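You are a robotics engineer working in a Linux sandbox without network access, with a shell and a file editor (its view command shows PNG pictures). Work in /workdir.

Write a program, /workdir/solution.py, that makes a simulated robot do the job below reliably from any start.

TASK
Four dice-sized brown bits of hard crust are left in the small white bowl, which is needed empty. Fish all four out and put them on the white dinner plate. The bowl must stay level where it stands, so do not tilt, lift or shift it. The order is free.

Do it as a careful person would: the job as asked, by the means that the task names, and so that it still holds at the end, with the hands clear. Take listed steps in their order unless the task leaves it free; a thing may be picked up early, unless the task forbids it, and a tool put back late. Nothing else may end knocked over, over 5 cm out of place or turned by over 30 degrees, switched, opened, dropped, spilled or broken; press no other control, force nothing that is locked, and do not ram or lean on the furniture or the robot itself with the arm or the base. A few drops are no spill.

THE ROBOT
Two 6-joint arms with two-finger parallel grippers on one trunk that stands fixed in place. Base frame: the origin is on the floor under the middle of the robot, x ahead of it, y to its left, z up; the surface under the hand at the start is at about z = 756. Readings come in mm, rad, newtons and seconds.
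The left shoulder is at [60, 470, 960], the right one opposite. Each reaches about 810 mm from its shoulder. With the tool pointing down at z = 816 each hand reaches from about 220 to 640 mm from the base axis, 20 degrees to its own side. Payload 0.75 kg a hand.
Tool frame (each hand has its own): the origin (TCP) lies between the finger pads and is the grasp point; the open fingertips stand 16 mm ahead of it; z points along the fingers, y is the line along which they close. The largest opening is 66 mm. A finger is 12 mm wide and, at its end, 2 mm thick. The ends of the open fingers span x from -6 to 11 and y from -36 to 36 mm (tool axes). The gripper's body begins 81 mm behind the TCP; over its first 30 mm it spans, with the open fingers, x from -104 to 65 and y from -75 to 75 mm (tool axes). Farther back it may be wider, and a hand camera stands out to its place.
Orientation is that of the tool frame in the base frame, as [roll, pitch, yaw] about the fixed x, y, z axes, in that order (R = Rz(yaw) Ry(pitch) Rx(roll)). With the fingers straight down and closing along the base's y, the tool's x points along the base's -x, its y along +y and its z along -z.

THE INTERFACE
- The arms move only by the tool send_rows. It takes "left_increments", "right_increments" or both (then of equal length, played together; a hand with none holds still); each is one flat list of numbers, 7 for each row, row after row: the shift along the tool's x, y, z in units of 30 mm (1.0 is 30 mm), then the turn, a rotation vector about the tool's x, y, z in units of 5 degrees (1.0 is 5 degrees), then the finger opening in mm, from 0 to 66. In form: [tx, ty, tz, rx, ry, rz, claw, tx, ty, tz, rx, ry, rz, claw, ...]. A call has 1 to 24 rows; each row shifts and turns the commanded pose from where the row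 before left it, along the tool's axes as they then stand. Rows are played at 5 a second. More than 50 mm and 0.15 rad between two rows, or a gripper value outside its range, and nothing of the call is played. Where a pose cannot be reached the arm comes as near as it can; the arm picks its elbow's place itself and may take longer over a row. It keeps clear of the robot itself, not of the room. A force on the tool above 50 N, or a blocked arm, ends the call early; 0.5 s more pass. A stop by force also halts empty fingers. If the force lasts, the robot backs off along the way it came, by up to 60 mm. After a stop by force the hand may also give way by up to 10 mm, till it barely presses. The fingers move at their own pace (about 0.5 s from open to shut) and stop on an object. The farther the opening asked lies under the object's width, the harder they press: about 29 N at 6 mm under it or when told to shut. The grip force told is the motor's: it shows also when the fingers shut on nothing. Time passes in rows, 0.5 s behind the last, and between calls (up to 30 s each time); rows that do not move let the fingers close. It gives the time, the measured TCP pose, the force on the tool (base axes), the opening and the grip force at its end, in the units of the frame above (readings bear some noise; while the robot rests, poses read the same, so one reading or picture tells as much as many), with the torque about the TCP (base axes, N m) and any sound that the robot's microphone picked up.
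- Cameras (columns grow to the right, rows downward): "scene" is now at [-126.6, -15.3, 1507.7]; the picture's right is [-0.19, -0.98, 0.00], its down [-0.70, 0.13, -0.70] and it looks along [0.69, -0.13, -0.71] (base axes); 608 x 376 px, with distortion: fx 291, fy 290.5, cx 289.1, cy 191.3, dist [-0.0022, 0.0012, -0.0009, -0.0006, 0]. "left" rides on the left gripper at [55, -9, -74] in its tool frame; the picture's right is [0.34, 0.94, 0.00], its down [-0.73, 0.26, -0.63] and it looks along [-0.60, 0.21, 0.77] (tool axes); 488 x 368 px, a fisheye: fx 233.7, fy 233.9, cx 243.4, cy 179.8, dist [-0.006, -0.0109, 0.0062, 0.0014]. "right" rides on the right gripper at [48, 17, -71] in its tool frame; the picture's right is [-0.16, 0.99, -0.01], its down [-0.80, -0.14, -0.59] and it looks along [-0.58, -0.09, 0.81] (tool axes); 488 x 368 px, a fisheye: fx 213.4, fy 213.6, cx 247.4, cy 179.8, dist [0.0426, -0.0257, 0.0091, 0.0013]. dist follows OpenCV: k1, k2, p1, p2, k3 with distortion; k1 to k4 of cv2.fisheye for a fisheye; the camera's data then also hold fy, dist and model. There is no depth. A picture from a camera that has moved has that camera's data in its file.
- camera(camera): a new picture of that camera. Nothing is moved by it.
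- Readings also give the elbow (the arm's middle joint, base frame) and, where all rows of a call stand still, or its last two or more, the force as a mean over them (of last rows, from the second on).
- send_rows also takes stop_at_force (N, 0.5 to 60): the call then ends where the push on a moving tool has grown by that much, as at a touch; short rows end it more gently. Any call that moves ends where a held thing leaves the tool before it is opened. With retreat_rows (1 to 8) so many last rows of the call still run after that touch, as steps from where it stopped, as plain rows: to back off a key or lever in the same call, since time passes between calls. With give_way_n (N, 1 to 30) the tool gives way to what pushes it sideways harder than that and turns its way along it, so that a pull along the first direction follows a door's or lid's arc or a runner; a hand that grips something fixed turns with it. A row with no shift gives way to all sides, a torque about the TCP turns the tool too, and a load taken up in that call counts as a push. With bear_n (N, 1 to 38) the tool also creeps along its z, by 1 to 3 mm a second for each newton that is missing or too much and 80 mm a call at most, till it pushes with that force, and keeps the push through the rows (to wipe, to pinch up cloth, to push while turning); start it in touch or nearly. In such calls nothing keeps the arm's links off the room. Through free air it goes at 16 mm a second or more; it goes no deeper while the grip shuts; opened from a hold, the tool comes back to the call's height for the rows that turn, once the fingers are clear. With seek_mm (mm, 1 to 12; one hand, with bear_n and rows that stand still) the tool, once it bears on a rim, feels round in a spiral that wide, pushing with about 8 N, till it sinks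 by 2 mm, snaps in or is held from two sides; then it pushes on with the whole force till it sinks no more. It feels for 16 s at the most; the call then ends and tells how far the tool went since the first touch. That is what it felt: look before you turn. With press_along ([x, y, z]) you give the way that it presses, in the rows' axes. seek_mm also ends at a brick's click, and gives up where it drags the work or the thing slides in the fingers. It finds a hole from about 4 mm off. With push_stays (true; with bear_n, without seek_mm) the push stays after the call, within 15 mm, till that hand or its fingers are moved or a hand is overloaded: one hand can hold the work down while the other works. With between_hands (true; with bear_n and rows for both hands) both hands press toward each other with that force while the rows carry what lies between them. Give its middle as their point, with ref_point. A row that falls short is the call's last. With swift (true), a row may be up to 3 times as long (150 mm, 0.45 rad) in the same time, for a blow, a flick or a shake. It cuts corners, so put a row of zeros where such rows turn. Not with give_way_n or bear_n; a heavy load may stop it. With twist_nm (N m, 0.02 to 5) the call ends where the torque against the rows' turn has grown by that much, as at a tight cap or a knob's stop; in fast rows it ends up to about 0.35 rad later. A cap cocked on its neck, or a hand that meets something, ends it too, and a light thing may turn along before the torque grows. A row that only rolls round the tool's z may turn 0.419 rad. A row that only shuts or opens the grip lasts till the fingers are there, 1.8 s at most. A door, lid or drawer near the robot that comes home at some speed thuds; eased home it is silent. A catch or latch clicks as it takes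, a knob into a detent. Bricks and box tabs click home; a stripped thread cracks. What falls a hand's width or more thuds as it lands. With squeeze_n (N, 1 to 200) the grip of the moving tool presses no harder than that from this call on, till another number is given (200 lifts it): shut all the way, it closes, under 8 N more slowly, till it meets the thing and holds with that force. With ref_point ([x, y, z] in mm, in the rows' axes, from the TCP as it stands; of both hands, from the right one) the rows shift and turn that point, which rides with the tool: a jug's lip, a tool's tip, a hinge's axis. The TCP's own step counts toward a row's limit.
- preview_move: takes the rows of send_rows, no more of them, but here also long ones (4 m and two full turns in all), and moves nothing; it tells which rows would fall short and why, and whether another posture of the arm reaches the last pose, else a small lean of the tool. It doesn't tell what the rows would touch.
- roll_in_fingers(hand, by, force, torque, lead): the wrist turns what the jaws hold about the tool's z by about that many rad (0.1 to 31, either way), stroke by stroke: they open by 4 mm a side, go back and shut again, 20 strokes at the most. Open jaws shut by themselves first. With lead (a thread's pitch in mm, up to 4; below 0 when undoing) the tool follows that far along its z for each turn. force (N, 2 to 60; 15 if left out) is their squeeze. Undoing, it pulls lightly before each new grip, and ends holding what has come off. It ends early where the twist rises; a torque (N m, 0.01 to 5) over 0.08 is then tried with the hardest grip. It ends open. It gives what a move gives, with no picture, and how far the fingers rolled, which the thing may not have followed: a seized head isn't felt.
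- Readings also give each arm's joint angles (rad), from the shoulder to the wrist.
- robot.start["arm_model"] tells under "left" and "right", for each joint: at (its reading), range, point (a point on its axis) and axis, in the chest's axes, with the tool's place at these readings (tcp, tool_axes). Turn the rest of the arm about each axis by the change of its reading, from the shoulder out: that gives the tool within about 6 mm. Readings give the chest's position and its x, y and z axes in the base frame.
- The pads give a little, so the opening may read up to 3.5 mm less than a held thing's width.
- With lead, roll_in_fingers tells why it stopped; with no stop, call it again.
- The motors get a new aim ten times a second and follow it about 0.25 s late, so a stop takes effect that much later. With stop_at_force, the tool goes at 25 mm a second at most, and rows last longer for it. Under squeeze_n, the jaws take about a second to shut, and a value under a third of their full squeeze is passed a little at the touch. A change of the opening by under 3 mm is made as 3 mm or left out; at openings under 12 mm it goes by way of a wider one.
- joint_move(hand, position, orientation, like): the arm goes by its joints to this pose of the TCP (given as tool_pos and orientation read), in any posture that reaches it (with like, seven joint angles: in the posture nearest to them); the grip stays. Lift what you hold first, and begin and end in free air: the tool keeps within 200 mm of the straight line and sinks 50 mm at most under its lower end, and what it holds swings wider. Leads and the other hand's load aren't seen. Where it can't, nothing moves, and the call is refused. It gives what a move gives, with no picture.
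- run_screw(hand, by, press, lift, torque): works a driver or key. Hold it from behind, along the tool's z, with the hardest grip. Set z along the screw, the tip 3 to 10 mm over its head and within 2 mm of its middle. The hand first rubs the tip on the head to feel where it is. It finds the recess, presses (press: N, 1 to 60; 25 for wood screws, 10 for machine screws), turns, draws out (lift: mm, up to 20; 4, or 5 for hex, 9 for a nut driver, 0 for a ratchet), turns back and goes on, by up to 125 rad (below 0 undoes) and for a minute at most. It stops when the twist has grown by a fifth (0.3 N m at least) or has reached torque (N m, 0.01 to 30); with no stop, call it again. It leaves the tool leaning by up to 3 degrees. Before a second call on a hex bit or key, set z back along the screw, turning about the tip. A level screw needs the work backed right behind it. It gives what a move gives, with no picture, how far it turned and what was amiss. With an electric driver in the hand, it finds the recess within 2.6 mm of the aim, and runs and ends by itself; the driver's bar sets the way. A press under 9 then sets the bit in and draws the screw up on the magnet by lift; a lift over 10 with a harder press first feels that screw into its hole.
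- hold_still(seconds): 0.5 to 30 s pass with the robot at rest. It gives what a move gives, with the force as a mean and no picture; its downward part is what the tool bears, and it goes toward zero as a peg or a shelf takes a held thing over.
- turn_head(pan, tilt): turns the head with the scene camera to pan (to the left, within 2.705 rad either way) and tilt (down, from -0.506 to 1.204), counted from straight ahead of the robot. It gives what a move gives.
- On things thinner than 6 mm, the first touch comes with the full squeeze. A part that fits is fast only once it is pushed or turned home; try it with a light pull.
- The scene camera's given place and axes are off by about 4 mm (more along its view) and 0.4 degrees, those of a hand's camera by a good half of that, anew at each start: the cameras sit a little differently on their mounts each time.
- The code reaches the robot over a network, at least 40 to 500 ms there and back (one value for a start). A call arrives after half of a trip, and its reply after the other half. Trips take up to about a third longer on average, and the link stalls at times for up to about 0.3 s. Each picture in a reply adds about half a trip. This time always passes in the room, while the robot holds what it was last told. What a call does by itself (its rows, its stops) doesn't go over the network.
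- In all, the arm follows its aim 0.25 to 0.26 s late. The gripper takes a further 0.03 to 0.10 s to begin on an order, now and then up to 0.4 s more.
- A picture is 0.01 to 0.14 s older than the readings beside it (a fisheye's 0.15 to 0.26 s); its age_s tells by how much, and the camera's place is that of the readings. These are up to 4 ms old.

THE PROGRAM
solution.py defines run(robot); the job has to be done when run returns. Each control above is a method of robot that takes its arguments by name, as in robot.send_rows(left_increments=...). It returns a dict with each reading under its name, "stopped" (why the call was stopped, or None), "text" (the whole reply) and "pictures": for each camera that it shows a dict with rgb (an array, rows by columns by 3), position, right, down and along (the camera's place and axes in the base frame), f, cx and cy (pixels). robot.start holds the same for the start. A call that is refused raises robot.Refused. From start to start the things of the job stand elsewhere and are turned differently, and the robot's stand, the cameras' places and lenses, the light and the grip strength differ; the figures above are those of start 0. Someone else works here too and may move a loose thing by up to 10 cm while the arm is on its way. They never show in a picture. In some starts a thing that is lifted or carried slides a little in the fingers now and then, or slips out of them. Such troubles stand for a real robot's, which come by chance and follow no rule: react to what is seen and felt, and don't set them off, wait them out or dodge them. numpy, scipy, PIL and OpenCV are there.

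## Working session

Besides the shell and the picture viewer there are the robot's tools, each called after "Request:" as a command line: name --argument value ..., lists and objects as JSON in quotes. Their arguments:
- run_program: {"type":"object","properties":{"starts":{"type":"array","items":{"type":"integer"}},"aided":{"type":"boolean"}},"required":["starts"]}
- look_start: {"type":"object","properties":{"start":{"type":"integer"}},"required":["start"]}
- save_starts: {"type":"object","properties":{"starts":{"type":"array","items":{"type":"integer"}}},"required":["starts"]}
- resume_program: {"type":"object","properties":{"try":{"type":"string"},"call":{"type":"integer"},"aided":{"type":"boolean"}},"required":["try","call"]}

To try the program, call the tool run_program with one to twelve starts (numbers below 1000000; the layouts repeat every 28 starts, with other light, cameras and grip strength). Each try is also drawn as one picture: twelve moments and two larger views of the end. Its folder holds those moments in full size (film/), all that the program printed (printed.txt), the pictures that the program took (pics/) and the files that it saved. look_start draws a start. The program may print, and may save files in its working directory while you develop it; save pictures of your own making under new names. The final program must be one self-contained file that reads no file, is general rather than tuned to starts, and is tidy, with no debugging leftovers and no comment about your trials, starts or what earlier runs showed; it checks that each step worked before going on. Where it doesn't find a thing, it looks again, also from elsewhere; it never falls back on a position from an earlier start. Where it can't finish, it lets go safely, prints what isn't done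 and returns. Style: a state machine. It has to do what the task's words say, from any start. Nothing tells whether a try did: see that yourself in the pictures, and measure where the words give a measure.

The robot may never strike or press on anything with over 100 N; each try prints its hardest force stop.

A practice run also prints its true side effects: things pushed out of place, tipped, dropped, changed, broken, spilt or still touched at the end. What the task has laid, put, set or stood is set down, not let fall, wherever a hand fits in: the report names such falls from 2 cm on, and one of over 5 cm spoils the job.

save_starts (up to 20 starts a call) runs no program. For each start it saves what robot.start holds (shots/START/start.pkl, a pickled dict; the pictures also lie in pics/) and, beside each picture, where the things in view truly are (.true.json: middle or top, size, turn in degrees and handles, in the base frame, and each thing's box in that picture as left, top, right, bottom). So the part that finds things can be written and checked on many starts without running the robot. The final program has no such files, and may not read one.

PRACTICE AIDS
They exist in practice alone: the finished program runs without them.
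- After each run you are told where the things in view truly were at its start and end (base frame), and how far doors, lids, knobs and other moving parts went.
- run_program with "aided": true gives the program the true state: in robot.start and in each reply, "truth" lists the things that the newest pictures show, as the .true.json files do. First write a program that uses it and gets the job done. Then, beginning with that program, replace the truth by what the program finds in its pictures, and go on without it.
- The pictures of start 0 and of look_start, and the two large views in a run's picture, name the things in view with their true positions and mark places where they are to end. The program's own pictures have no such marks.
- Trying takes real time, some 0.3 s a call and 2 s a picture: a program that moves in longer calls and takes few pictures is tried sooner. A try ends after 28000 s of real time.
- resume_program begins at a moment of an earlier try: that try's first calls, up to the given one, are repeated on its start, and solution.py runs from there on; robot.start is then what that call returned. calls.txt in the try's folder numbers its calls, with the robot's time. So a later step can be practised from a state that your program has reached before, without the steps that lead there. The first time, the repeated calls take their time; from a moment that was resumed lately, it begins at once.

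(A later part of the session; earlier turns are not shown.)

View /workdir/runs/017_start10/close.png

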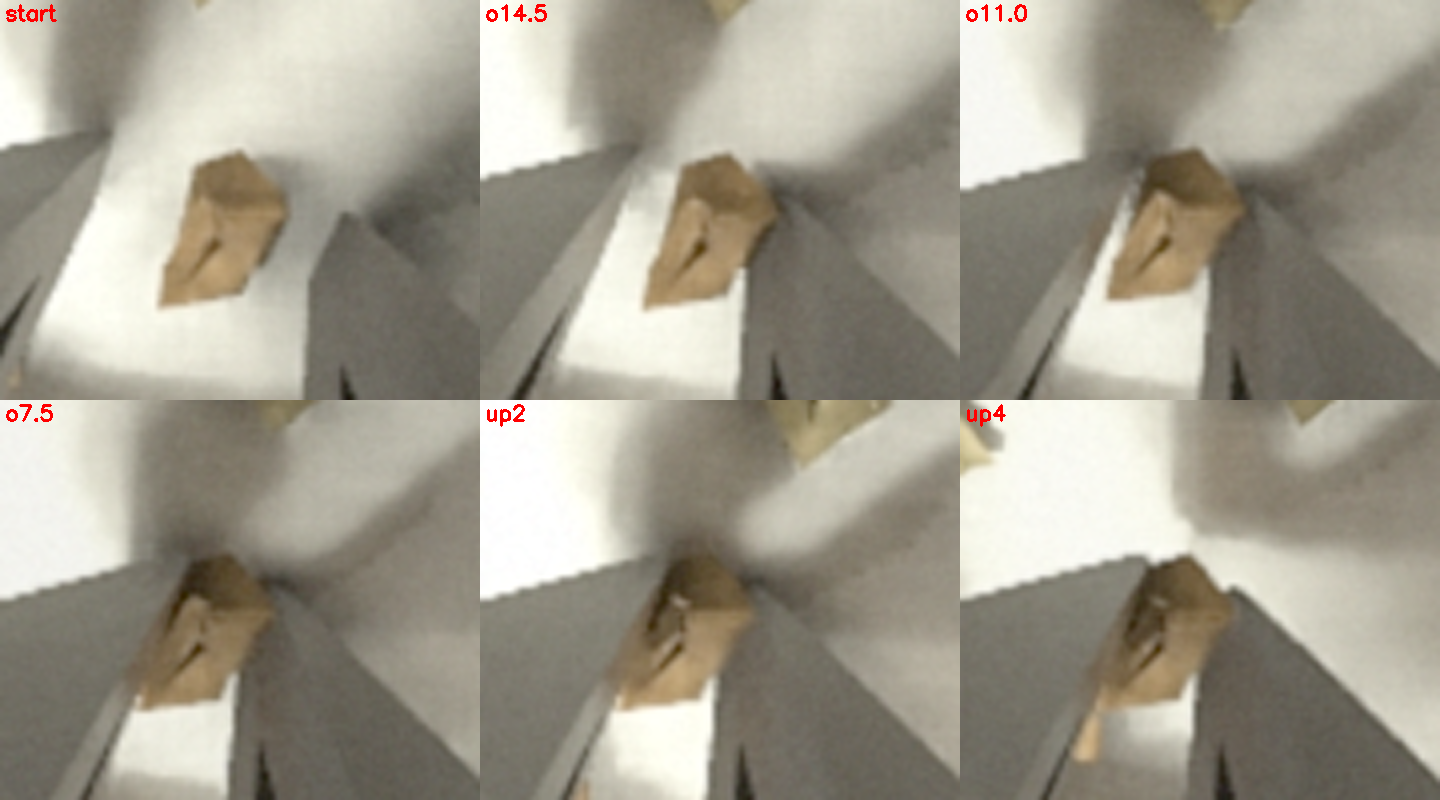

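```bash
cd /workdir && ls && wc -l src/*.py dev.py && cat src/a_head.py src/b_geometry.py src/c_vision.py
```

```text
bowlmoves.py
brief.sh
cam.py
dev.py
ed.py
exp2.py
exp3.py
exp4.py
exp5.py
exp6.py
exp7.py
exp8.py
explib.py
gs.sh
jshow.py
kin.py
lib.py
old
pics
runs
seg.sh
sheet.py
shots
show.py
solution.py
src
start0
t_cam.py
t_plan.py
t_pnp.py
t_pnp2.py
t_rim.py
t_rival.py
t_scene.py
tools_common.py
   46 src/a_head.py
  114 src/b_geometry.py
  204 src/c_vision.py
  273 src/d_arm.py
  122 src/e_plan.py
  280 src/f_job.py
   83 dev.py
 1122 total
"""Fish four bits of crust out of a small bowl and set them down on a dinner plate.

The scene camera finds the two dishes; the hand camera then measures the bowl and
guides the fingertips to each bit. Floors are found by touch. Lengths are in mm and
angles in rad throughout.
"""
from collections import Counter
from dataclasses import dataclass, replace
from enum import Enum, auto
from functools import cache

import cv2
import numpy as np
from scipy import ndimage
from scipy.optimize import least_squares
from scipy.spatial.transform import Rotation

# The robot.
JOINTS = [0, 1, 3, 4, 5, 6]
JITTER = np.array([2.0, 3.0, 5.0, 2.5, 3.5, 3.0]) / 1000
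LEAST_ELBOW_BEND = 0.55
MOST_ROLL = 2.8
TIP = np.array([3.0, 0.0, 16.0])
WIDE_OPEN = 66.0
SQUEEZE = 2.5
# Sections of a finger: height over its tip, back edge, front edge, thickness.
FINGER = np.array([(0, -5, 5.5, 1.2), (45, -24, 15.5, 22.2), (52, -27, 22, 25.3), (58, -30, 25, 25.3),
                   (68, -30, 23, 25.3), (90, -30, 20, 25.3)])
# Half the outline of the hand's underside (camera, rail, bracket), from the fingertips in tool axes.
PALM = np.array([(64, 0, -80), (64, 30, -80), (22, 35, -95), (22, 75, -95), (-35, 75, -95),
                 (-42, 35, -97), (-48, 35, -112), (-120, 35, -112), (-120, 0, -112)])

# Rough sizes, which serve only to begin the search.
TABLE = 760.0
BOWL_RADIUS = 69.0
BOWL_SHAPE = 0.83
PLATE_RADIUS = 92.0
PLATE_HEIGHT = 24.0
CHINA = 6.5
LIP = 3.0
BITS = 4
BIT_HEIGHT = 8.0
BIT_AREA = 170.0
# The height allowed for bulky things that stand near the dishes.
TALL = 260.0
DARK = 65


# ---------------------------------------------------------------- geometry

def unit(angle):
    return np.stack([np.cos(angle), np.sin(angle)], -1)


def bearing(vector):
    return np.arctan2(vector[..., 1], vector[..., 0])


def length(vector):
    return np.linalg.norm(vector, axis=-1)


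def wrap(angle):
    return (angle + np.pi) % (2 * np.pi) - np.pi


def at_height(xy, z):
    xy = np.asarray(xy, float)
    return np.concatenate([xy, np.broadcast_to(z, xy.shape[:-1])[..., None]], -1)


def grid(centre, half, step):
    axis = np.arange(-half, half + step / 2, step)
    return np.stack(np.meshgrid(axis, axis), -1) + centre


def disc(centre, radius, step):
    points = grid(centre, step * (radius // step), step).reshape(-1, 2)
    return points[length(points - centre) <= radius]


def turn(vector):
    return Rotation.from_rotvec(vector).as_matrix()


def turn_vector(matrix):
    return Rotation.from_matrix(matrix).as_rotvec()


def leaning(lean):
    """The turn that tips the upright toward lean, by the angle that is its length."""
    return turn(np.cross([0, 0, 1], at_height(lean, 0)))


def pointing_down(heading, lean=(0.0, 0.0)):
    """Tool axes with the hand camera looking along heading and the wrist leant toward lean."""
    return leaning(lean) @ turn(np.multiply.outer(heading, [0, 0, 1])) @ np.diag([-1.0, 1.0, -1.0])


@dataclass
class Pose:
    """Where the middle of the fingertips is, and the tool's axes; or a whole stack of both."""
    tip: np.ndarray
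    axes: np.ndarray

    def __getitem__(self, index):
        return Pose(self.tip[index], self.axes[index])

    @property
    def xy(self):
        return self.tip[..., :2]

    @property
    def z(self):
        return self.tip[..., 2]

    @property
    def lean(self):
        up = -self.axes[:, 2]
        return unit(bearing(up)) * np.arctan2(length(up[:2]), up[2])

    @property
    def heading(self):
        return bearing(-leaning(-self.lean) @ self.axes[:, 0])

    def place(self, points):
        return self.tip[..., None, :] + points @ np.swapaxes(self.axes, -1, -2)

    def at(self, z):
        return Pose(at_height(self.xy, z), self.axes)

    def angle_to(self, other):
        return np.arccos(np.clip(((self.axes * other.axes).sum((-1, -2)) - 1) / 2, -1, 1))

    def toward(self, other, part):
        return Pose(self.tip + part * (other.tip - self.tip),
                    self.axes @ turn(part * turn_vector(self.axes.T @ other.axes)))


def finger_corners(opening, heights):
    """Corners of the fingers' sections in tool axes, by finger and height; the outer two come last."""
    back, front, thick = (np.interp(heights, FINGER[:, 0], column) for column in FINGER.T[1:])
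    one = np.stack([np.stack([x, opening / 2 + y, -heights], -1)
                    for y in (0 * thick, thick) for x in (back, front)], 1)
    return np.array([one * [1, -1, 1], one])


def fingertips(opening):
    return finger_corners(opening, np.zeros(1)).reshape(-1, 3)


def finger_edges(opening):
    return finger_corners(opening, np.r_[0:36:12, 36:72:5, 75.0])[:, :, 2:].reshape(-1, 3)


@cache
def palm_edges():
    half = np.concatenate([np.linspace(a, b, int(length(b - a) / 12) + 1, endpoint=False)
                           for a, b in zip(PALM, PALM[1:])])
    return np.concatenate([half, half * [1, -1, 1]])


# ---------------------------------------------------------------- vision

class View:
    """One picture with its camera model."""

    def __init__(self, picture):
        rgb = np.asarray(picture["rgb"], np.float32)
        self.position = np.array(picture["position"], float)
        axes = np.array([picture["right"], picture["down"], picture["along"]], float).T
        self.axes = Rotation.from_matrix(axes).as_matrix()
        self.focal = np.array([picture["f"], picture.get("fy", picture["f"])], float)
        self.middle = np.array([picture["cx"], picture["cy"]], float)
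        self.dist = np.array(picture.get("dist", np.zeros(5)), float)
        self.fisheye = picture.get("model") == "fisheye"
        self.colour = np.log(cv2.GaussianBlur(rgb, (0, 0), 0.7) + 8)
        self.pale = self.colour @ np.float32([-0.5, -0.5, 1])
        self.light = rgb.max(2)
        self.hidden = np.float32(cv2.blur(self.light, (5, 5)) < 10)

    def project(self, points):
        x, y, z = np.moveaxis((points - self.position) @ self.axes, -1, 0)
        k = self.dist
        if self.fisheye:
            off = np.hypot(x, y) + 1e-9
            angle = np.arctan2(off, z)
            scale = angle * np.polyval([k[3], k[2], k[1], k[0], 1], angle ** 2) / off
            flat = [x * scale, y * scale]
        else:
            z = np.maximum(z, np.hypot(x, y) / 3 + 1e-9)
            x, y = x / z, y / z
            r2 = x * x + y * y
            scale = np.polyval([k[4], k[1], k[0], 1], r2)
            flat = [x * scale + 2 * k[2] * x * y + k[3] * (r2 + 2 * x * x),
                    y * scale + 2 * k[3] * x * y + k[2] * (r2 + 2 * y * y)]
        return np.stack(flat, -1) * self.focal + self.middle

    def pixel_size(self, point):
        return length(point - self.position) / self.focal[0]

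    def shows(self, pixels):
        return sample(self.hidden, pixels, 1.0) < 0.5


def sample(image, pixels, outside=None):
    mode = {"mode": "nearest"} if outside is None else {"mode": "constant", "cval": outside}
    return ndimage.map_coordinates(image, [pixels[..., 1], pixels[..., 0]], order=1, **mode)


def round_kernel(size):
    return cv2.getStructuringElement(cv2.MORPH_ELLIPSE, (int(size) | 1,) * 2)


def finger_mask(view, pose, opening):
    mask = np.zeros(view.light.shape, np.uint8)
    for sections in view.project(pose.place(finger_corners(opening, np.linspace(0, 90, 15)))):
        for pair in zip(sections, sections[1:]):
            cv2.fillConvexPoly(mask, cv2.convexHull(np.int32(np.concatenate(pair) * 16)), 1, shift=4)
    return np.float32(mask)


def finger_evidence(view, pose, opening, shifts):
    """How well the outline of the fingertips lies on dark-to-light edges, for each shift in pixels."""
    mask = cv2.GaussianBlur(finger_mask(view, pose, opening), (0, 0), 1.2)
    points = np.argwhere(np.abs(mask - 0.5) < 0.18)[:, ::-1]
    points = points[length(points[:, None] - view.project(pose.place(fingertips(opening)))).min(1) < 16]
    inward = unit(bearing(np.stack([sample(slope, points) for slope in np.gradient(mask)[::-1]], -1)))
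    inner, outer = (sample(view.colour.mean(2), shifts[:, None] + points + gap * inward) for gap in (1.7, -0.7))
    return np.tanh((outer - inner) / 0.5).mean(1)


@dataclass
class Dish:
    """A round white dish; wall is the height of its upright side as a part of the radius."""
    xy: np.ndarray
    radius: float
    rim: float
    floor: float
    wall: float
    quality: float = 0.0

    def holds(self, xy):
        return length(xy - self.xy) < self.radius

    def clearance(self, points, inside):
        """How far points are from the wall, for a hand that reaches inside or beside it."""
        out, over = length(points[..., :2] - self.xy), points[..., 2] - self.rim - LIP
        beside = np.where(inside, self.radius - CHINA + 0.04 * np.minimum(over, 0) - out, out - self.radius)
        return np.where(over > 0, np.hypot(np.maximum(beside, 0), over), beside).min(-1)


def outline(view, dish, xy, radius, count):
    """Directions, scales and heights of the dish's outline: its rim, or its foot where the wall shows."""
    out = unit(np.linspace(0, 2 * np.pi, count, endpoint=False))
    beyond = (view.position[:2] - xy) @ out.T - radius
    drop = dish.wall * radius
    foot = beyond * drop > 0.03 * radius * (view.position[2] - dish.rim)
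    return out, np.where(foot, 0.97, 1.0), np.where(foot, dish.rim - drop, dish.rim)


def outline_score(view, dish, centres, radius):
    out, scale, z = outline(view, dish, centres, radius, 32)
    inner, outer = (view.project(at_height(centres[:, None] + out * (radius * scale + gap)[..., None], z))
                    for gap in (-8, 8))
    seen = view.shows(inner) & view.shows(outer)
    white, light = sample(view.pale, inner), sample(view.light, inner)
    edge = white - sample(view.pale, outer) - 0.5 * np.abs(white - np.median(white, axis=1, keepdims=True))
    counts = seen & (light > 0.4 * np.median(view.light[view.light > DARK]))
    return (np.clip(edge / 0.12, -0.3, 1) * counts).sum(1) / np.maximum(seen.sum(1), 14)


def rim_edges(view, dish, reach):
    """Where white ends, on spokes across the outline; also how many spokes are in view."""
    out, scale, z = outline(view, dish, dish.xy, dish.radius, 120)
    pixel = view.pixel_size(at_height(dish.xy, dish.rim))
    radii = dish.radius * scale[:, None] + np.arange(-reach - 3 * pixel, reach + 3 * pixel, pixel / 4)
    pixels = view.project(at_height(dish.xy + out[:, None] * radii[..., None], z[:, None]))
    fall = -16 * ndimage.gaussian_filter1d(sample(view.pale, pixels), 4, axis=1, order=1, mode="nearest")
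    best = np.arange(len(out)), np.argmax(fall, axis=1)
    seen = ndimage.minimum_filter1d(view.shows(pixels), 17, axis=1)[best]
    good = seen & (fall[best] > 0.06) & (sample(view.light, pixels[:, 0]) > DARK)
    return (dish.xy + out * radii[best][:, None])[good], scale[good], seen.sum()


def fit_dish(view, dish, resize):
    pixel = view.pixel_size(at_height(dish.xy, dish.rim))
    for reach in (10, 6, 3):
        points, scale, seen = rim_edges(view, dish, reach)
        if len(points) < 16:
            return replace(dish, quality=0.0)
        fit = least_squares(lambda v: length(points - dish.xy - v[:2]) - (dish.radius + v[2:].sum()) * scale,
                            np.zeros(2 + resize), loss="cauchy", f_scale=max(pixel, reach / 4))
        quality = np.sum(np.abs(fit.fun) < 1.5 + pixel) / max(seen, 48)
        dish = replace(dish, xy=dish.xy + fit.x[:2], radius=dish.radius + fit.x[2:].sum(), quality=quality)
    return dish


def find_dish(view, dish, centres, spread=0.0):
    """The best match for the dish round the given centres, its size free by the part spread; or None."""
    radii = np.unique(dish.radius * (1 + spread * np.array([-0.5, 0, 0.5])))
    scores = np.array([outline_score(view, dish, centres, radius) for radius in radii])
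    score, size = scores.max(0), scores.argmax(0)
    found, merit = None, 0.0
    for _ in range(4):
        best = np.argmax(score)
        if score[best] < 0.25:
            break
        fit = fit_dish(view, replace(dish, xy=centres[best], radius=radii[size[best]]), spread > 0)
        if abs(fit.radius / dish.radius - 1) <= spread and fit.quality > 0.45 and fit.quality * score[best] > merit:
            found, merit = fit, fit.quality * score[best]
        score[length(centres - centres[best]) < dish.radius / 2] = 0
    return found


def has_moved(view, dish):
    points, _, seen = rim_edges(view, dish, 12)
    return seen > 12 and len(points) < 0.5 * seen


@dataclass
class Bit:
    """The points of a bit's footprint."""
    points: np.ndarray

    @property
    def xy(self):
        return self.points.mean(0)

    @property
    def direction(self):
        return bearing(np.linalg.eigh(np.cov(self.points.T))[1][:, 1])

    def span(self, directions):
        """Its middle and its width along each direction."""
        along = directions @ cv2.convexHull(np.float32(self.points))[:, 0].T
        return (along.max(-1) + along.min(-1)) / 2, np.ptp(along, axis=-1) + 2.5


def split_bits(mask, xy, step):
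    """The patches of a mask; one that is too large for a single bit is cut across its length."""
    labels, count = ndimage.label(mask)
    bits = []
    for label in range(1, count + 1):
        patch = Bit(xy[labels == label])
        size = len(patch.points) * step ** 2 / BIT_AREA
        if 0.25 < size < BITS + 1:
            order = np.argsort(patch.points @ unit(patch.direction))
            bits += [Bit(part) for part in np.array_split(patch.points[order], max(int(size + 0.4), 1))]
    return bits


def find_bits(view, centre, radius, floor):
    """Brown things on white china; a footprint is what the outlines at two heights share."""
    step = 0.5
    xy = grid(centre, radius, step)
    low, high = (view.project(at_height(xy, floor + part * BIT_HEIGHT)) for part in (0.3, 0.7))
    pale = np.maximum(sample(view.pale, low), sample(view.pale, high))
    seen = view.shows(low) & (length(xy - centre) < radius)
    smooth = np.float32(np.where(seen, ndimage.uniform_filter(pale, 5), -9))
    brown = (cv2.morphologyEx(smooth, cv2.MORPH_CLOSE, round_kernel(24 / step)) - pale) * seen
    peak = ndimage.maximum_filter(ndimage.uniform_filter(brown, 9), 17)
    mask = ndimage.binary_fill_holes((brown > 0.5 * peak) & (peak > 0.14))
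    return split_bits(ndimage.binary_opening(mask, iterations=3), xy, step)
```

```bash
cd /workdir && cat src/d_arm.py src/e_plan.py
```

```text
# ---------------------------------------------------------------- the arm

class Interrupted(Exception):
    """A move ended early or could not be made."""


class Kinematics:
    def __init__(self, start, side):
        model = start["arm_model"][side]
        chest, chest_axes = np.array(start["chest position"]), np.array(start["chest axes"])
        self.zero = np.array(model["at"])[JOINTS]
        self.limits = np.array(model["range"])[JOINTS]
        self.points = np.array(model["point"])[JOINTS] @ chest_axes + chest
        self.directions = np.array(model["axis"])[JOINTS] @ chest_axes
        self.directions /= length(self.directions)[:, None]
        self.axes = Rotation.from_matrix((np.array(model["tool_axes"]) @ chest_axes).T).as_matrix()
        self.tip = np.array(model["tcp"]) @ chest_axes + chest + self.axes @ TIP
        stretched, points, _ = self.chain(np.array([0, 0, LEAST_ELBOW_BEND, 0, 0, 0]))
        self.shoulder = at_height(points[0, :2], points[1, 2])
        self.reach = length(points[4] - self.shoulder)
        self.hand_length = length(stretched.tip - points[4])

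    def chain(self, joints):
        rotation, shift, points, directions = np.eye(3), np.zeros(3), [], []
        steps = turn(self.directions * (joints - self.zero)[:, None])
        for point, direction, step in zip(self.points, self.directions, steps):
            points.append(rotation @ point + shift)
            directions.append(rotation @ direction)
            shift = shift + rotation @ (point - step @ point)
            rotation = rotation @ step
        return Pose(rotation @ self.tip + shift, rotation @ self.axes), np.array(points), np.array(directions)

    def solve(self, goal, joints):
        """Joint angles for a pose, near the given ones; None where it is out of reach."""
        for _ in range(40):
            pose, points, directions = self.chain(joints)
            error = np.r_[goal.tip - pose.tip, turn_vector(goal.axes @ pose.axes.T)]
            jacobian = np.c_[np.cross(directions, pose.tip - points), directions].T
            change = np.linalg.lstsq(jacobian, error, rcond=None)[0]
            size = np.abs(change).max()
            if size < 1e-5:
                return joints
            joints = np.clip(joints + change * min(1, 0.4 / size), *self.limits.T)
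        return None

    def outward(self, xy):
        return bearing(xy - self.shoulder[:2])

    def overreach(self, pose):
        return length(pose.tip - self.hand_length * pose.axes[..., 2] - self.shoulder) - self.reach

    def within_reach(self, pose):
        """The pose with its wrist leant toward the shoulder as far as the arm's length asks."""
        for _ in range(40):
            if self.overreach(pose) <= 0:
                break
            pose = Pose(pose.tip, leaning(-0.025 * unit(self.outward(pose.xy))) @ pose.axes)
        return pose

    def upright(self, xy, z, heading):
        outward = self.outward(xy)
        heading = outward + np.clip(wrap(heading - outward), -MOST_ROLL, MOST_ROLL)
        return self.within_reach(Pose(at_height(xy, z), pointing_down(heading)))

    def roll(self, pose):
        return wrap(pose.heading - self.outward(pose.xy))

    def line(self, start, goal, parts):
        """Poses on the straight way, turning the way round that keeps the wrist off its stop."""
        first, last = (np.r_[pose.tip, self.roll(pose), pose.lean] for pose in (start, goal))
        way = first + np.outer(parts, last - first)
        return Pose(way[:, :3], pointing_down(self.outward(way[:, :2]) + way[:, 3], way[:, 4:]))


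class Friction:
    """Where the joints come to rest: at aim + lag turning forward, at aim + lag + play turning back.

    Both figures are refined from the readings by a small Kalman filter for each joint.
    """

    def __init__(self, model):
        self.model = model
        self.figures = np.array([[-3.3, 6.6], [-6, 43], [-11, 17], [-3, 6], [-3, 12], [-2.5, 5]]) / 1000
        spread = np.array([[3, 2], [6, 8], [7, 5], [3, 2], [4, 3], [3, 2]]) / 1000
        self.doubt = np.array([np.diag(row ** 2) for row in spread])

    def weights(self, joints, direction):
        wrist = self.model.chain(joints)[1][4]
        load = np.ones(6)
        load[1] = 0.15 + 0.85 * length(wrist[:2] - self.model.shoulder[:2]) / 520
        return np.c_[np.ones(6), load * (1 - direction) / 2]

    def lag(self, joints, direction):
        return (self.weights(joints, direction) * self.figures).sum(1)

    def learn(self, joints, direction, surprise):
        weights = self.weights(joints, direction)
        for i in np.flatnonzero(direction):
            self.doubt[i] += np.diag([0.4 * JITTER[i], 0.2 * JITTER[i]]) ** 2
            link = self.doubt[i] @ weights[i]
            variance = weights[i] @ link + JITTER[i] ** 2
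            limit = 3 * np.sqrt(variance)
            self.figures[i] += link / variance * np.clip(surprise[i], -limit, limit)
            self.doubt[i] -= np.outer(link, link) / variance


@dataclass
class Shot:
    """A hand camera's picture with the readings that go with it."""
    picture: dict
    reading: Pose
    opening: float


class Arm:
    """One arm with its gripper and camera, corrected for friction and for the tilt that its motors miss."""

    def __init__(self, robot, side):
        self.robot, self.side = robot, side
        self.model = Kinematics(robot.start, side)
        self.friction = Friction(self.model)
        self.reading, self.joints, self.opening = self.read(robot.start)
        self.aim = self.touching_aim = self.joints.copy()
        self.aim_lost = np.zeros(6, bool)
        self.claw = WIDE_OPEN
        self.tilt = np.zeros(2)
        self.camera_shift, self.evidence = np.zeros(3), 0.0

    def read(self, reply):
        axes = Rotation.from_euler("xyz", reply[f"{self.side}_orientation"]).as_matrix()
        pose = Pose(np.array(reply[f"{self.side}_tool_pos"]) + axes @ TIP, axes)
        joints = np.array(reply[f"{self.side}_joint angles"])[JOINTS]
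        exact = self.model.solve(pose, joints)
        return pose, joints if exact is None else exact, reply[f"{self.side}_opening"]

    def tilt_axes(self, xy):
        return unit(self.model.outward(xy) + np.array([0, np.pi / 2]))

    def unseen_turn(self, xy):
        return leaning(self.tilt @ self.tilt_axes(xy))

    @property
    def pose(self):
        return Pose(self.reading.tip, self.unseen_turn(self.reading.xy) @ self.reading.axes)

    @property
    def holding(self):
        return self.claw == 0 and self.opening > 3

    def shoot(self):
        """Takes a picture; where the fingers show in it tells how the camera sits on its mount."""
        shot = Shot(self.robot.camera(camera=self.side)["pictures"][self.side], self.reading, self.opening)
        if not self.holding:
            view, shifts = View(shot.picture), disc(np.zeros(2), 20, 1.0)
            self.evidence += np.maximum(finger_evidence(view, self.reading, self.opening, shifts), 0) ** 2
            across = view.axes[:, :2] @ shifts[np.argmax(self.evidence)]
            self.camera_shift = -view.pixel_size(self.reading.tip) * across @ self.reading.axes
        return shot

    def develop(self, shot):
        view, pose = View(shot.picture), shot.reading
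        view.position += pose.axes @ self.camera_shift
        view.hidden = cv2.dilate(np.maximum(view.hidden, finger_mask(view, pose, shot.opening)), round_kernel(3))
        unseen = self.unseen_turn(pose.xy)
        view.position, view.axes = pose.tip + unseen @ (view.position - pose.tip), unseen @ view.axes
        return view

    def look(self):
        return self.develop(self.shoot())

    def play(self, aims, rest=0, **options):
        rows, last = [], self.model.chain(self.aim)[0]
        for aim in aims:
            first, goal = last, self.model.chain(aim)[0]
            parts = int(max(length(goal.tip - first.tip) / 45, first.angle_to(goal) / 0.145)) + 1
            for part in range(1, parts + 1):
                pose = first.toward(goal, part / parts)
                shift = last.axes.T @ (pose.tip - last.tip - (pose.axes - last.axes) @ TIP)
                rows.append([*shift / 30, *np.degrees(turn_vector(last.axes.T @ pose.axes)) / 5, self.claw])
                last = pose
            self.aim = aim.copy()
        rows += [[0] * 6 + [self.claw]] * rest
        for first in range(0, len(rows), 24):
            numbers = [float(value) for row in rows[first:first + 24] for value in row]
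            try:
                reply = self.robot.send_rows(**{f"{self.side}_increments": numbers}, **options)
                self.reading, self.joints, self.opening = self.read(reply)
                trouble = reply["stopped"] or next((key for key in reply if "out of reach" in key), None)
            except self.robot.Refused as refusal:
                trouble = f"refused: {refusal}"
            if trouble:
                self.aim, self.aim_lost[:] = self.joints.copy(), True
                raise Interrupted(trouble)

    def follow(self, path, rest, free):
        """Runs through a list of joint angles; free says that nothing can be touched on the way."""
        direction, turned_at, lag, aims = np.zeros(6), self.joints, self.joints - self.aim, []
        for joints in path:
            moves = np.abs(joints - turned_at) > 0.4 * JITTER
            direction = np.where(moves, np.sign(joints - turned_at), direction)
            turned_at = np.where(moves, joints, turned_at)
            lag = np.where(direction != 0, self.friction.lag(joints, direction), lag)
            aims.append(joints - lag)
        self.play(aims, rest)
        if free:
            surprise = self.joints - self.aim - self.friction.lag(self.joints, direction)
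            found = self.aim_lost & (direction != 0)
            self.aim[found] += surprise[found]
            self.aim_lost &= ~found
            self.friction.learn(self.joints, direction * ~found, surprise)

    def move(self, goal, speed=120.0, rest=0, free=True):
        start, joints, path = self.pose, self.joints, []
        angle = np.hypot(self.model.roll(goal) - self.model.roll(start), 2 * length(goal.lean - start.lean))
        count = int(5 * max(length(goal.tip - start.tip) / speed, angle / 0.6)) + 1
        for pose in self.model.line(start, goal, (1 - np.cos(np.pi * np.arange(1, count + 1) / count)) / 2):
            joints = self.model.solve(Pose(pose.tip, self.unseen_turn(pose.xy).T @ pose.axes), joints)
            if joints is None:
                raise Interrupted("out of reach")
            path.append(joints)
        self.follow(path, rest, free)

    def rise(self, z, speed=120.0):
        if self.pose.z < z - 5:
            self.move(self.model.within_reach(self.pose.at(z)), speed)

    def grip(self, opening, squeeze=200):
        self.claw = float(min(opening, WIDE_OPEN))
        self.play([], rest=1, squeeze_n=squeeze)

    def creep_down(self, lowest):
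        """Goes on down to that height in small steps; True if the hand meets something first."""
        start, first_aim, first_joints = self.reading, self.aim, self.joints

        def aim_for(z):
            joints = self.model.solve(start.at(z), first_joints)
            if joints is None:
                raise Interrupted("out of reach")
            return first_aim + joints - first_joints

        for z in np.arange(start.z - 2, lowest - 7, -2.0):
            before = self.reading.z
            self.play([aim_for(z)])
            behind, sunk = self.reading.z - z, start.z - self.reading.z
            if behind > 6.5 or (behind > 3.2 and sunk > 1.5 and before - self.reading.z < 0.6):
                self.touching_aim = aim_for(self.reading.z - 1)
                return True
        return False

    def shoulder_turn(self):
        """The change of the joints by which the shoulder alone lifts the fingertips by a mm."""
        pose, points, directions = self.model.chain(self.joints)
        return np.eye(6)[1] / np.cross(directions[1], pose.tip - points[1])[2]

    def lift_off(self, height):
        """Lifts the fingertips off what they touch with the shoulder alone, so that they do not scrape."""
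        z, up = self.reading.z, self.shoulder_turn()
        slack = (self.friction.lag(self.joints, -np.sign(up)) - self.friction.lag(self.joints, np.sign(up)))
        self.play([self.touching_aim + 0.85 * slack + (1 + height) * up])
        for _ in range(12):
            if self.reading.z > z + height:
                break
            self.play([self.aim + (1.5 + height / 2) * up])

    def touch_again(self, z):
        """Lets the fingertips back down to the height at which they touched."""
        self.play([self.touching_aim])
        for _ in range(5):
            if self.reading.z < z + 0.4:
                break
            self.play([self.aim - 1.2 * self.shoulder_turn()])


# ---------------------------------------------------------------- planning

def shortfall(value, wanted, scale):
    return (np.maximum(wanted - value, 0) / scale) ** 2


class Clutter:
    """Bulky things beyond the bowl that stay dark in all pictures. They are taken to be tall."""
    HALF, STEP = 480.0, 6.0

    def __init__(self, views, bowl, plate, table):
        self.centre, self.top = (bowl.xy + plate.xy) / 2, table + TALL
        xy, eye = grid(self.centre, self.HALF, self.STEP), views[0].position[:2]
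        light = np.max([sample(view.light, view.project(at_height(xy, table)), 255) for view in views], axis=0)
        dark = light < 0.5 * np.percentile(light[length(xy - self.centre) < 250], 70)
        dark &= (length(xy - eye) > length(bowl.xy - eye) + 20) & ~bowl.holds(xy) & ~plate.holds(xy)
        bulky = np.pad(ndimage.binary_opening(dark, round_kernel(5))[1:-1, 1:-1], 1, constant_values=True)
        self.distance = ndimage.distance_transform_edt(~bulky) * self.STEP

    def clearance(self, points):
        beside = sample(self.distance, (points[..., :2] - self.centre + self.HALF) / self.STEP)
        return np.where(points[..., 2] > self.top, np.inf, beside).min(-1)


@dataclass
class Grasp:
    """A way to take a bit: the pose with a fingertip on the floor, and the opening to come down with."""
    bit: Bit
    pose: Pose
    opening: float
    cost: float


class Planner:
    """Chooses poses in which the whole hand keeps clear of the dishes and the clutter."""

    def __init__(self, arm, bowl, plate, clutter):
        self.arm, self.bowl, self.plate, self.clutter = arm, bowl, plate, clutter

    def room(self, poses, opening):
        fingers, palm = poses.place(finger_edges(opening)), poses.place(palm_edges())
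        gaps = [palm[..., 2].min(-1) - self.plate.rim]
        for dish in (self.bowl, self.plate):
            gaps += [dish.clearance(fingers, dish.holds(poses.xy)[..., None]),
                     dish.clearance(palm, False)]
        return np.min(gaps, axis=0)

    def headroom(self, poses):
        return self.clutter.clearance(poses.place(palm_edges()[::2]))

    def pose_cost(self, poses, headings, opening):
        model = self.arm.model
        room = self.room(poses, opening)
        roll = wrap(headings - model.outward(poses.xy))
        cost = (shortfall(room, 6, 1.5) + shortfall(self.headroom(poses), 80, 16)
                + shortfall(-model.overreach(poses), 40, 30)
                + 0.25 * np.abs(roll - model.roll(self.arm.pose)))
        possible = (room > 1) & (np.abs(roll) < MOST_ROLL) & (model.overreach(poses) < 1)
        return np.where(possible, cost, np.inf)

    def grasp(self, bit, others, floor, stay=False):
        """The best way to take the bit, or None; stay asks for one near the hand's present turn."""
        leans = disc(np.zeros(2), 0.62, 0.05)
        leans = leans[np.abs(leans[:, 1]) < 0.21]
        near = np.concatenate([other.points[::7] for other in others] + [[bit.xy + 99]])
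        best = None
        for heading in self.arm.pose.heading + np.radians(np.arange(-15, 16, 5) if stay else np.arange(0, 360, 10)):
            frame = unit(heading + np.array([0, np.pi / 2]))
            middle, size = bit.span(frame)
            xy, askew = middle @ frame, abs(wrap(2 * (heading - bit.direction))) / 2
            hold_cost = min((askew / 0.36) ** 2, 3 + ((np.pi / 2 - askew) / 0.28) ** 2)
            lean_cost = (leans[:, 0] / 0.3) ** 2 + (leans[:, 1] * (size[1] + 9) / 1.6) ** 2
            axes = pointing_down(heading, leans @ frame)
            for spare in (14, 10, 7):
                opening = size[1] + spare
                gap = np.max(np.abs((near - xy) @ frame.T) - [8, opening / 2 + 4], axis=1).min()
                cost = lean_cost + hold_cost + shortfall(spare, 14, 4) + shortfall(gap, 4, 2)
                worth = cost < (best.cost if best else np.inf)
                if worth.any():
                    dip = (fingertips(opening) @ axes[worth, 2].T).min(0)
                    poses = Pose(at_height(xy + 0.75 * BIT_HEIGHT * axes[worth, :2, 2], floor - dip), axes[worth])
                    cost = cost[worth] + self.pose_cost(poses, heading, opening)
                    cost[self.arm.model.overreach(poses.at(floor + 28)) > 0] = np.inf
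                    if cost.min() < (best.cost if best else np.inf):
                        best = Grasp(bit, poses[np.argmin(cost)], opening, cost.min())
        return best

    def route(self, goal, lowest):
        """The poses to pass on the way to the goal: round the clutter if that will do, else over it."""
        model, start = self.arm.model, self.arm.pose
        wanted = min(self.headroom(start), self.headroom(goal), 65) - 8
        across = unit(bearing(goal.xy - start.xy) + np.pi / 2)
        for z in np.linspace(lowest, self.clutter.top, 7):
            first, last = (model.within_reach(pose.at(max(z, pose.z))) for pose in (start, goal))
            detours = [[model.within_reach(Pose((first.tip + last.tip) / 2 + at_height(side * across, 0), last.axes))]
                       for side in (0, 35, -35, 70, -70)]
            for detour in [[]] + detours:
                way = [first, *detour, last]
                if all(self.headroom(model.line(*leg, np.linspace(0, 1, 24))).min() > wanted for leg in zip(way, way[1:])):
                    return way[int(z < start.z + 8):-1] + [last] * int(z > goal.z + 8) + [goal]
        raise Interrupted("no clear way")

    def best_grasp(self, bits, floor):
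        grasps = [self.grasp(bit, [other for other in bits if other is not bit], floor) for bit in bits]
        return min(filter(None, grasps), key=lambda grasp: grasp.cost, default=None)

    def placing(self, taken):
        """A pose on the flat of the plate, away from the places that are taken; or None."""
        model, plate = self.arm.model, self.plate
        headings = self.arm.pose.heading + np.radians(np.arange(0, 360, 10))
        best, least = None, np.inf
        for xy in disc(plate.xy, 0.34 * plate.radius, 6.0):
            lean = model.upright(xy, plate.floor + 25, 0.0).lean
            poses = Pose(np.tile(at_height(xy, plate.floor), (len(headings), 1)), pointing_down(headings, lean))
            cost = (self.pose_cost(poses, headings, self.arm.opening) + (length(lean) / 0.3) ** 2
                    + ((length(xy - plate.xy) - 24) / 12) ** 2
                    + sum(shortfall(length(xy - other), 36, 4) for other in taken))
            if cost.min() < least:
                best, least = poses[np.argmin(cost)], cost.min()
        return best
```

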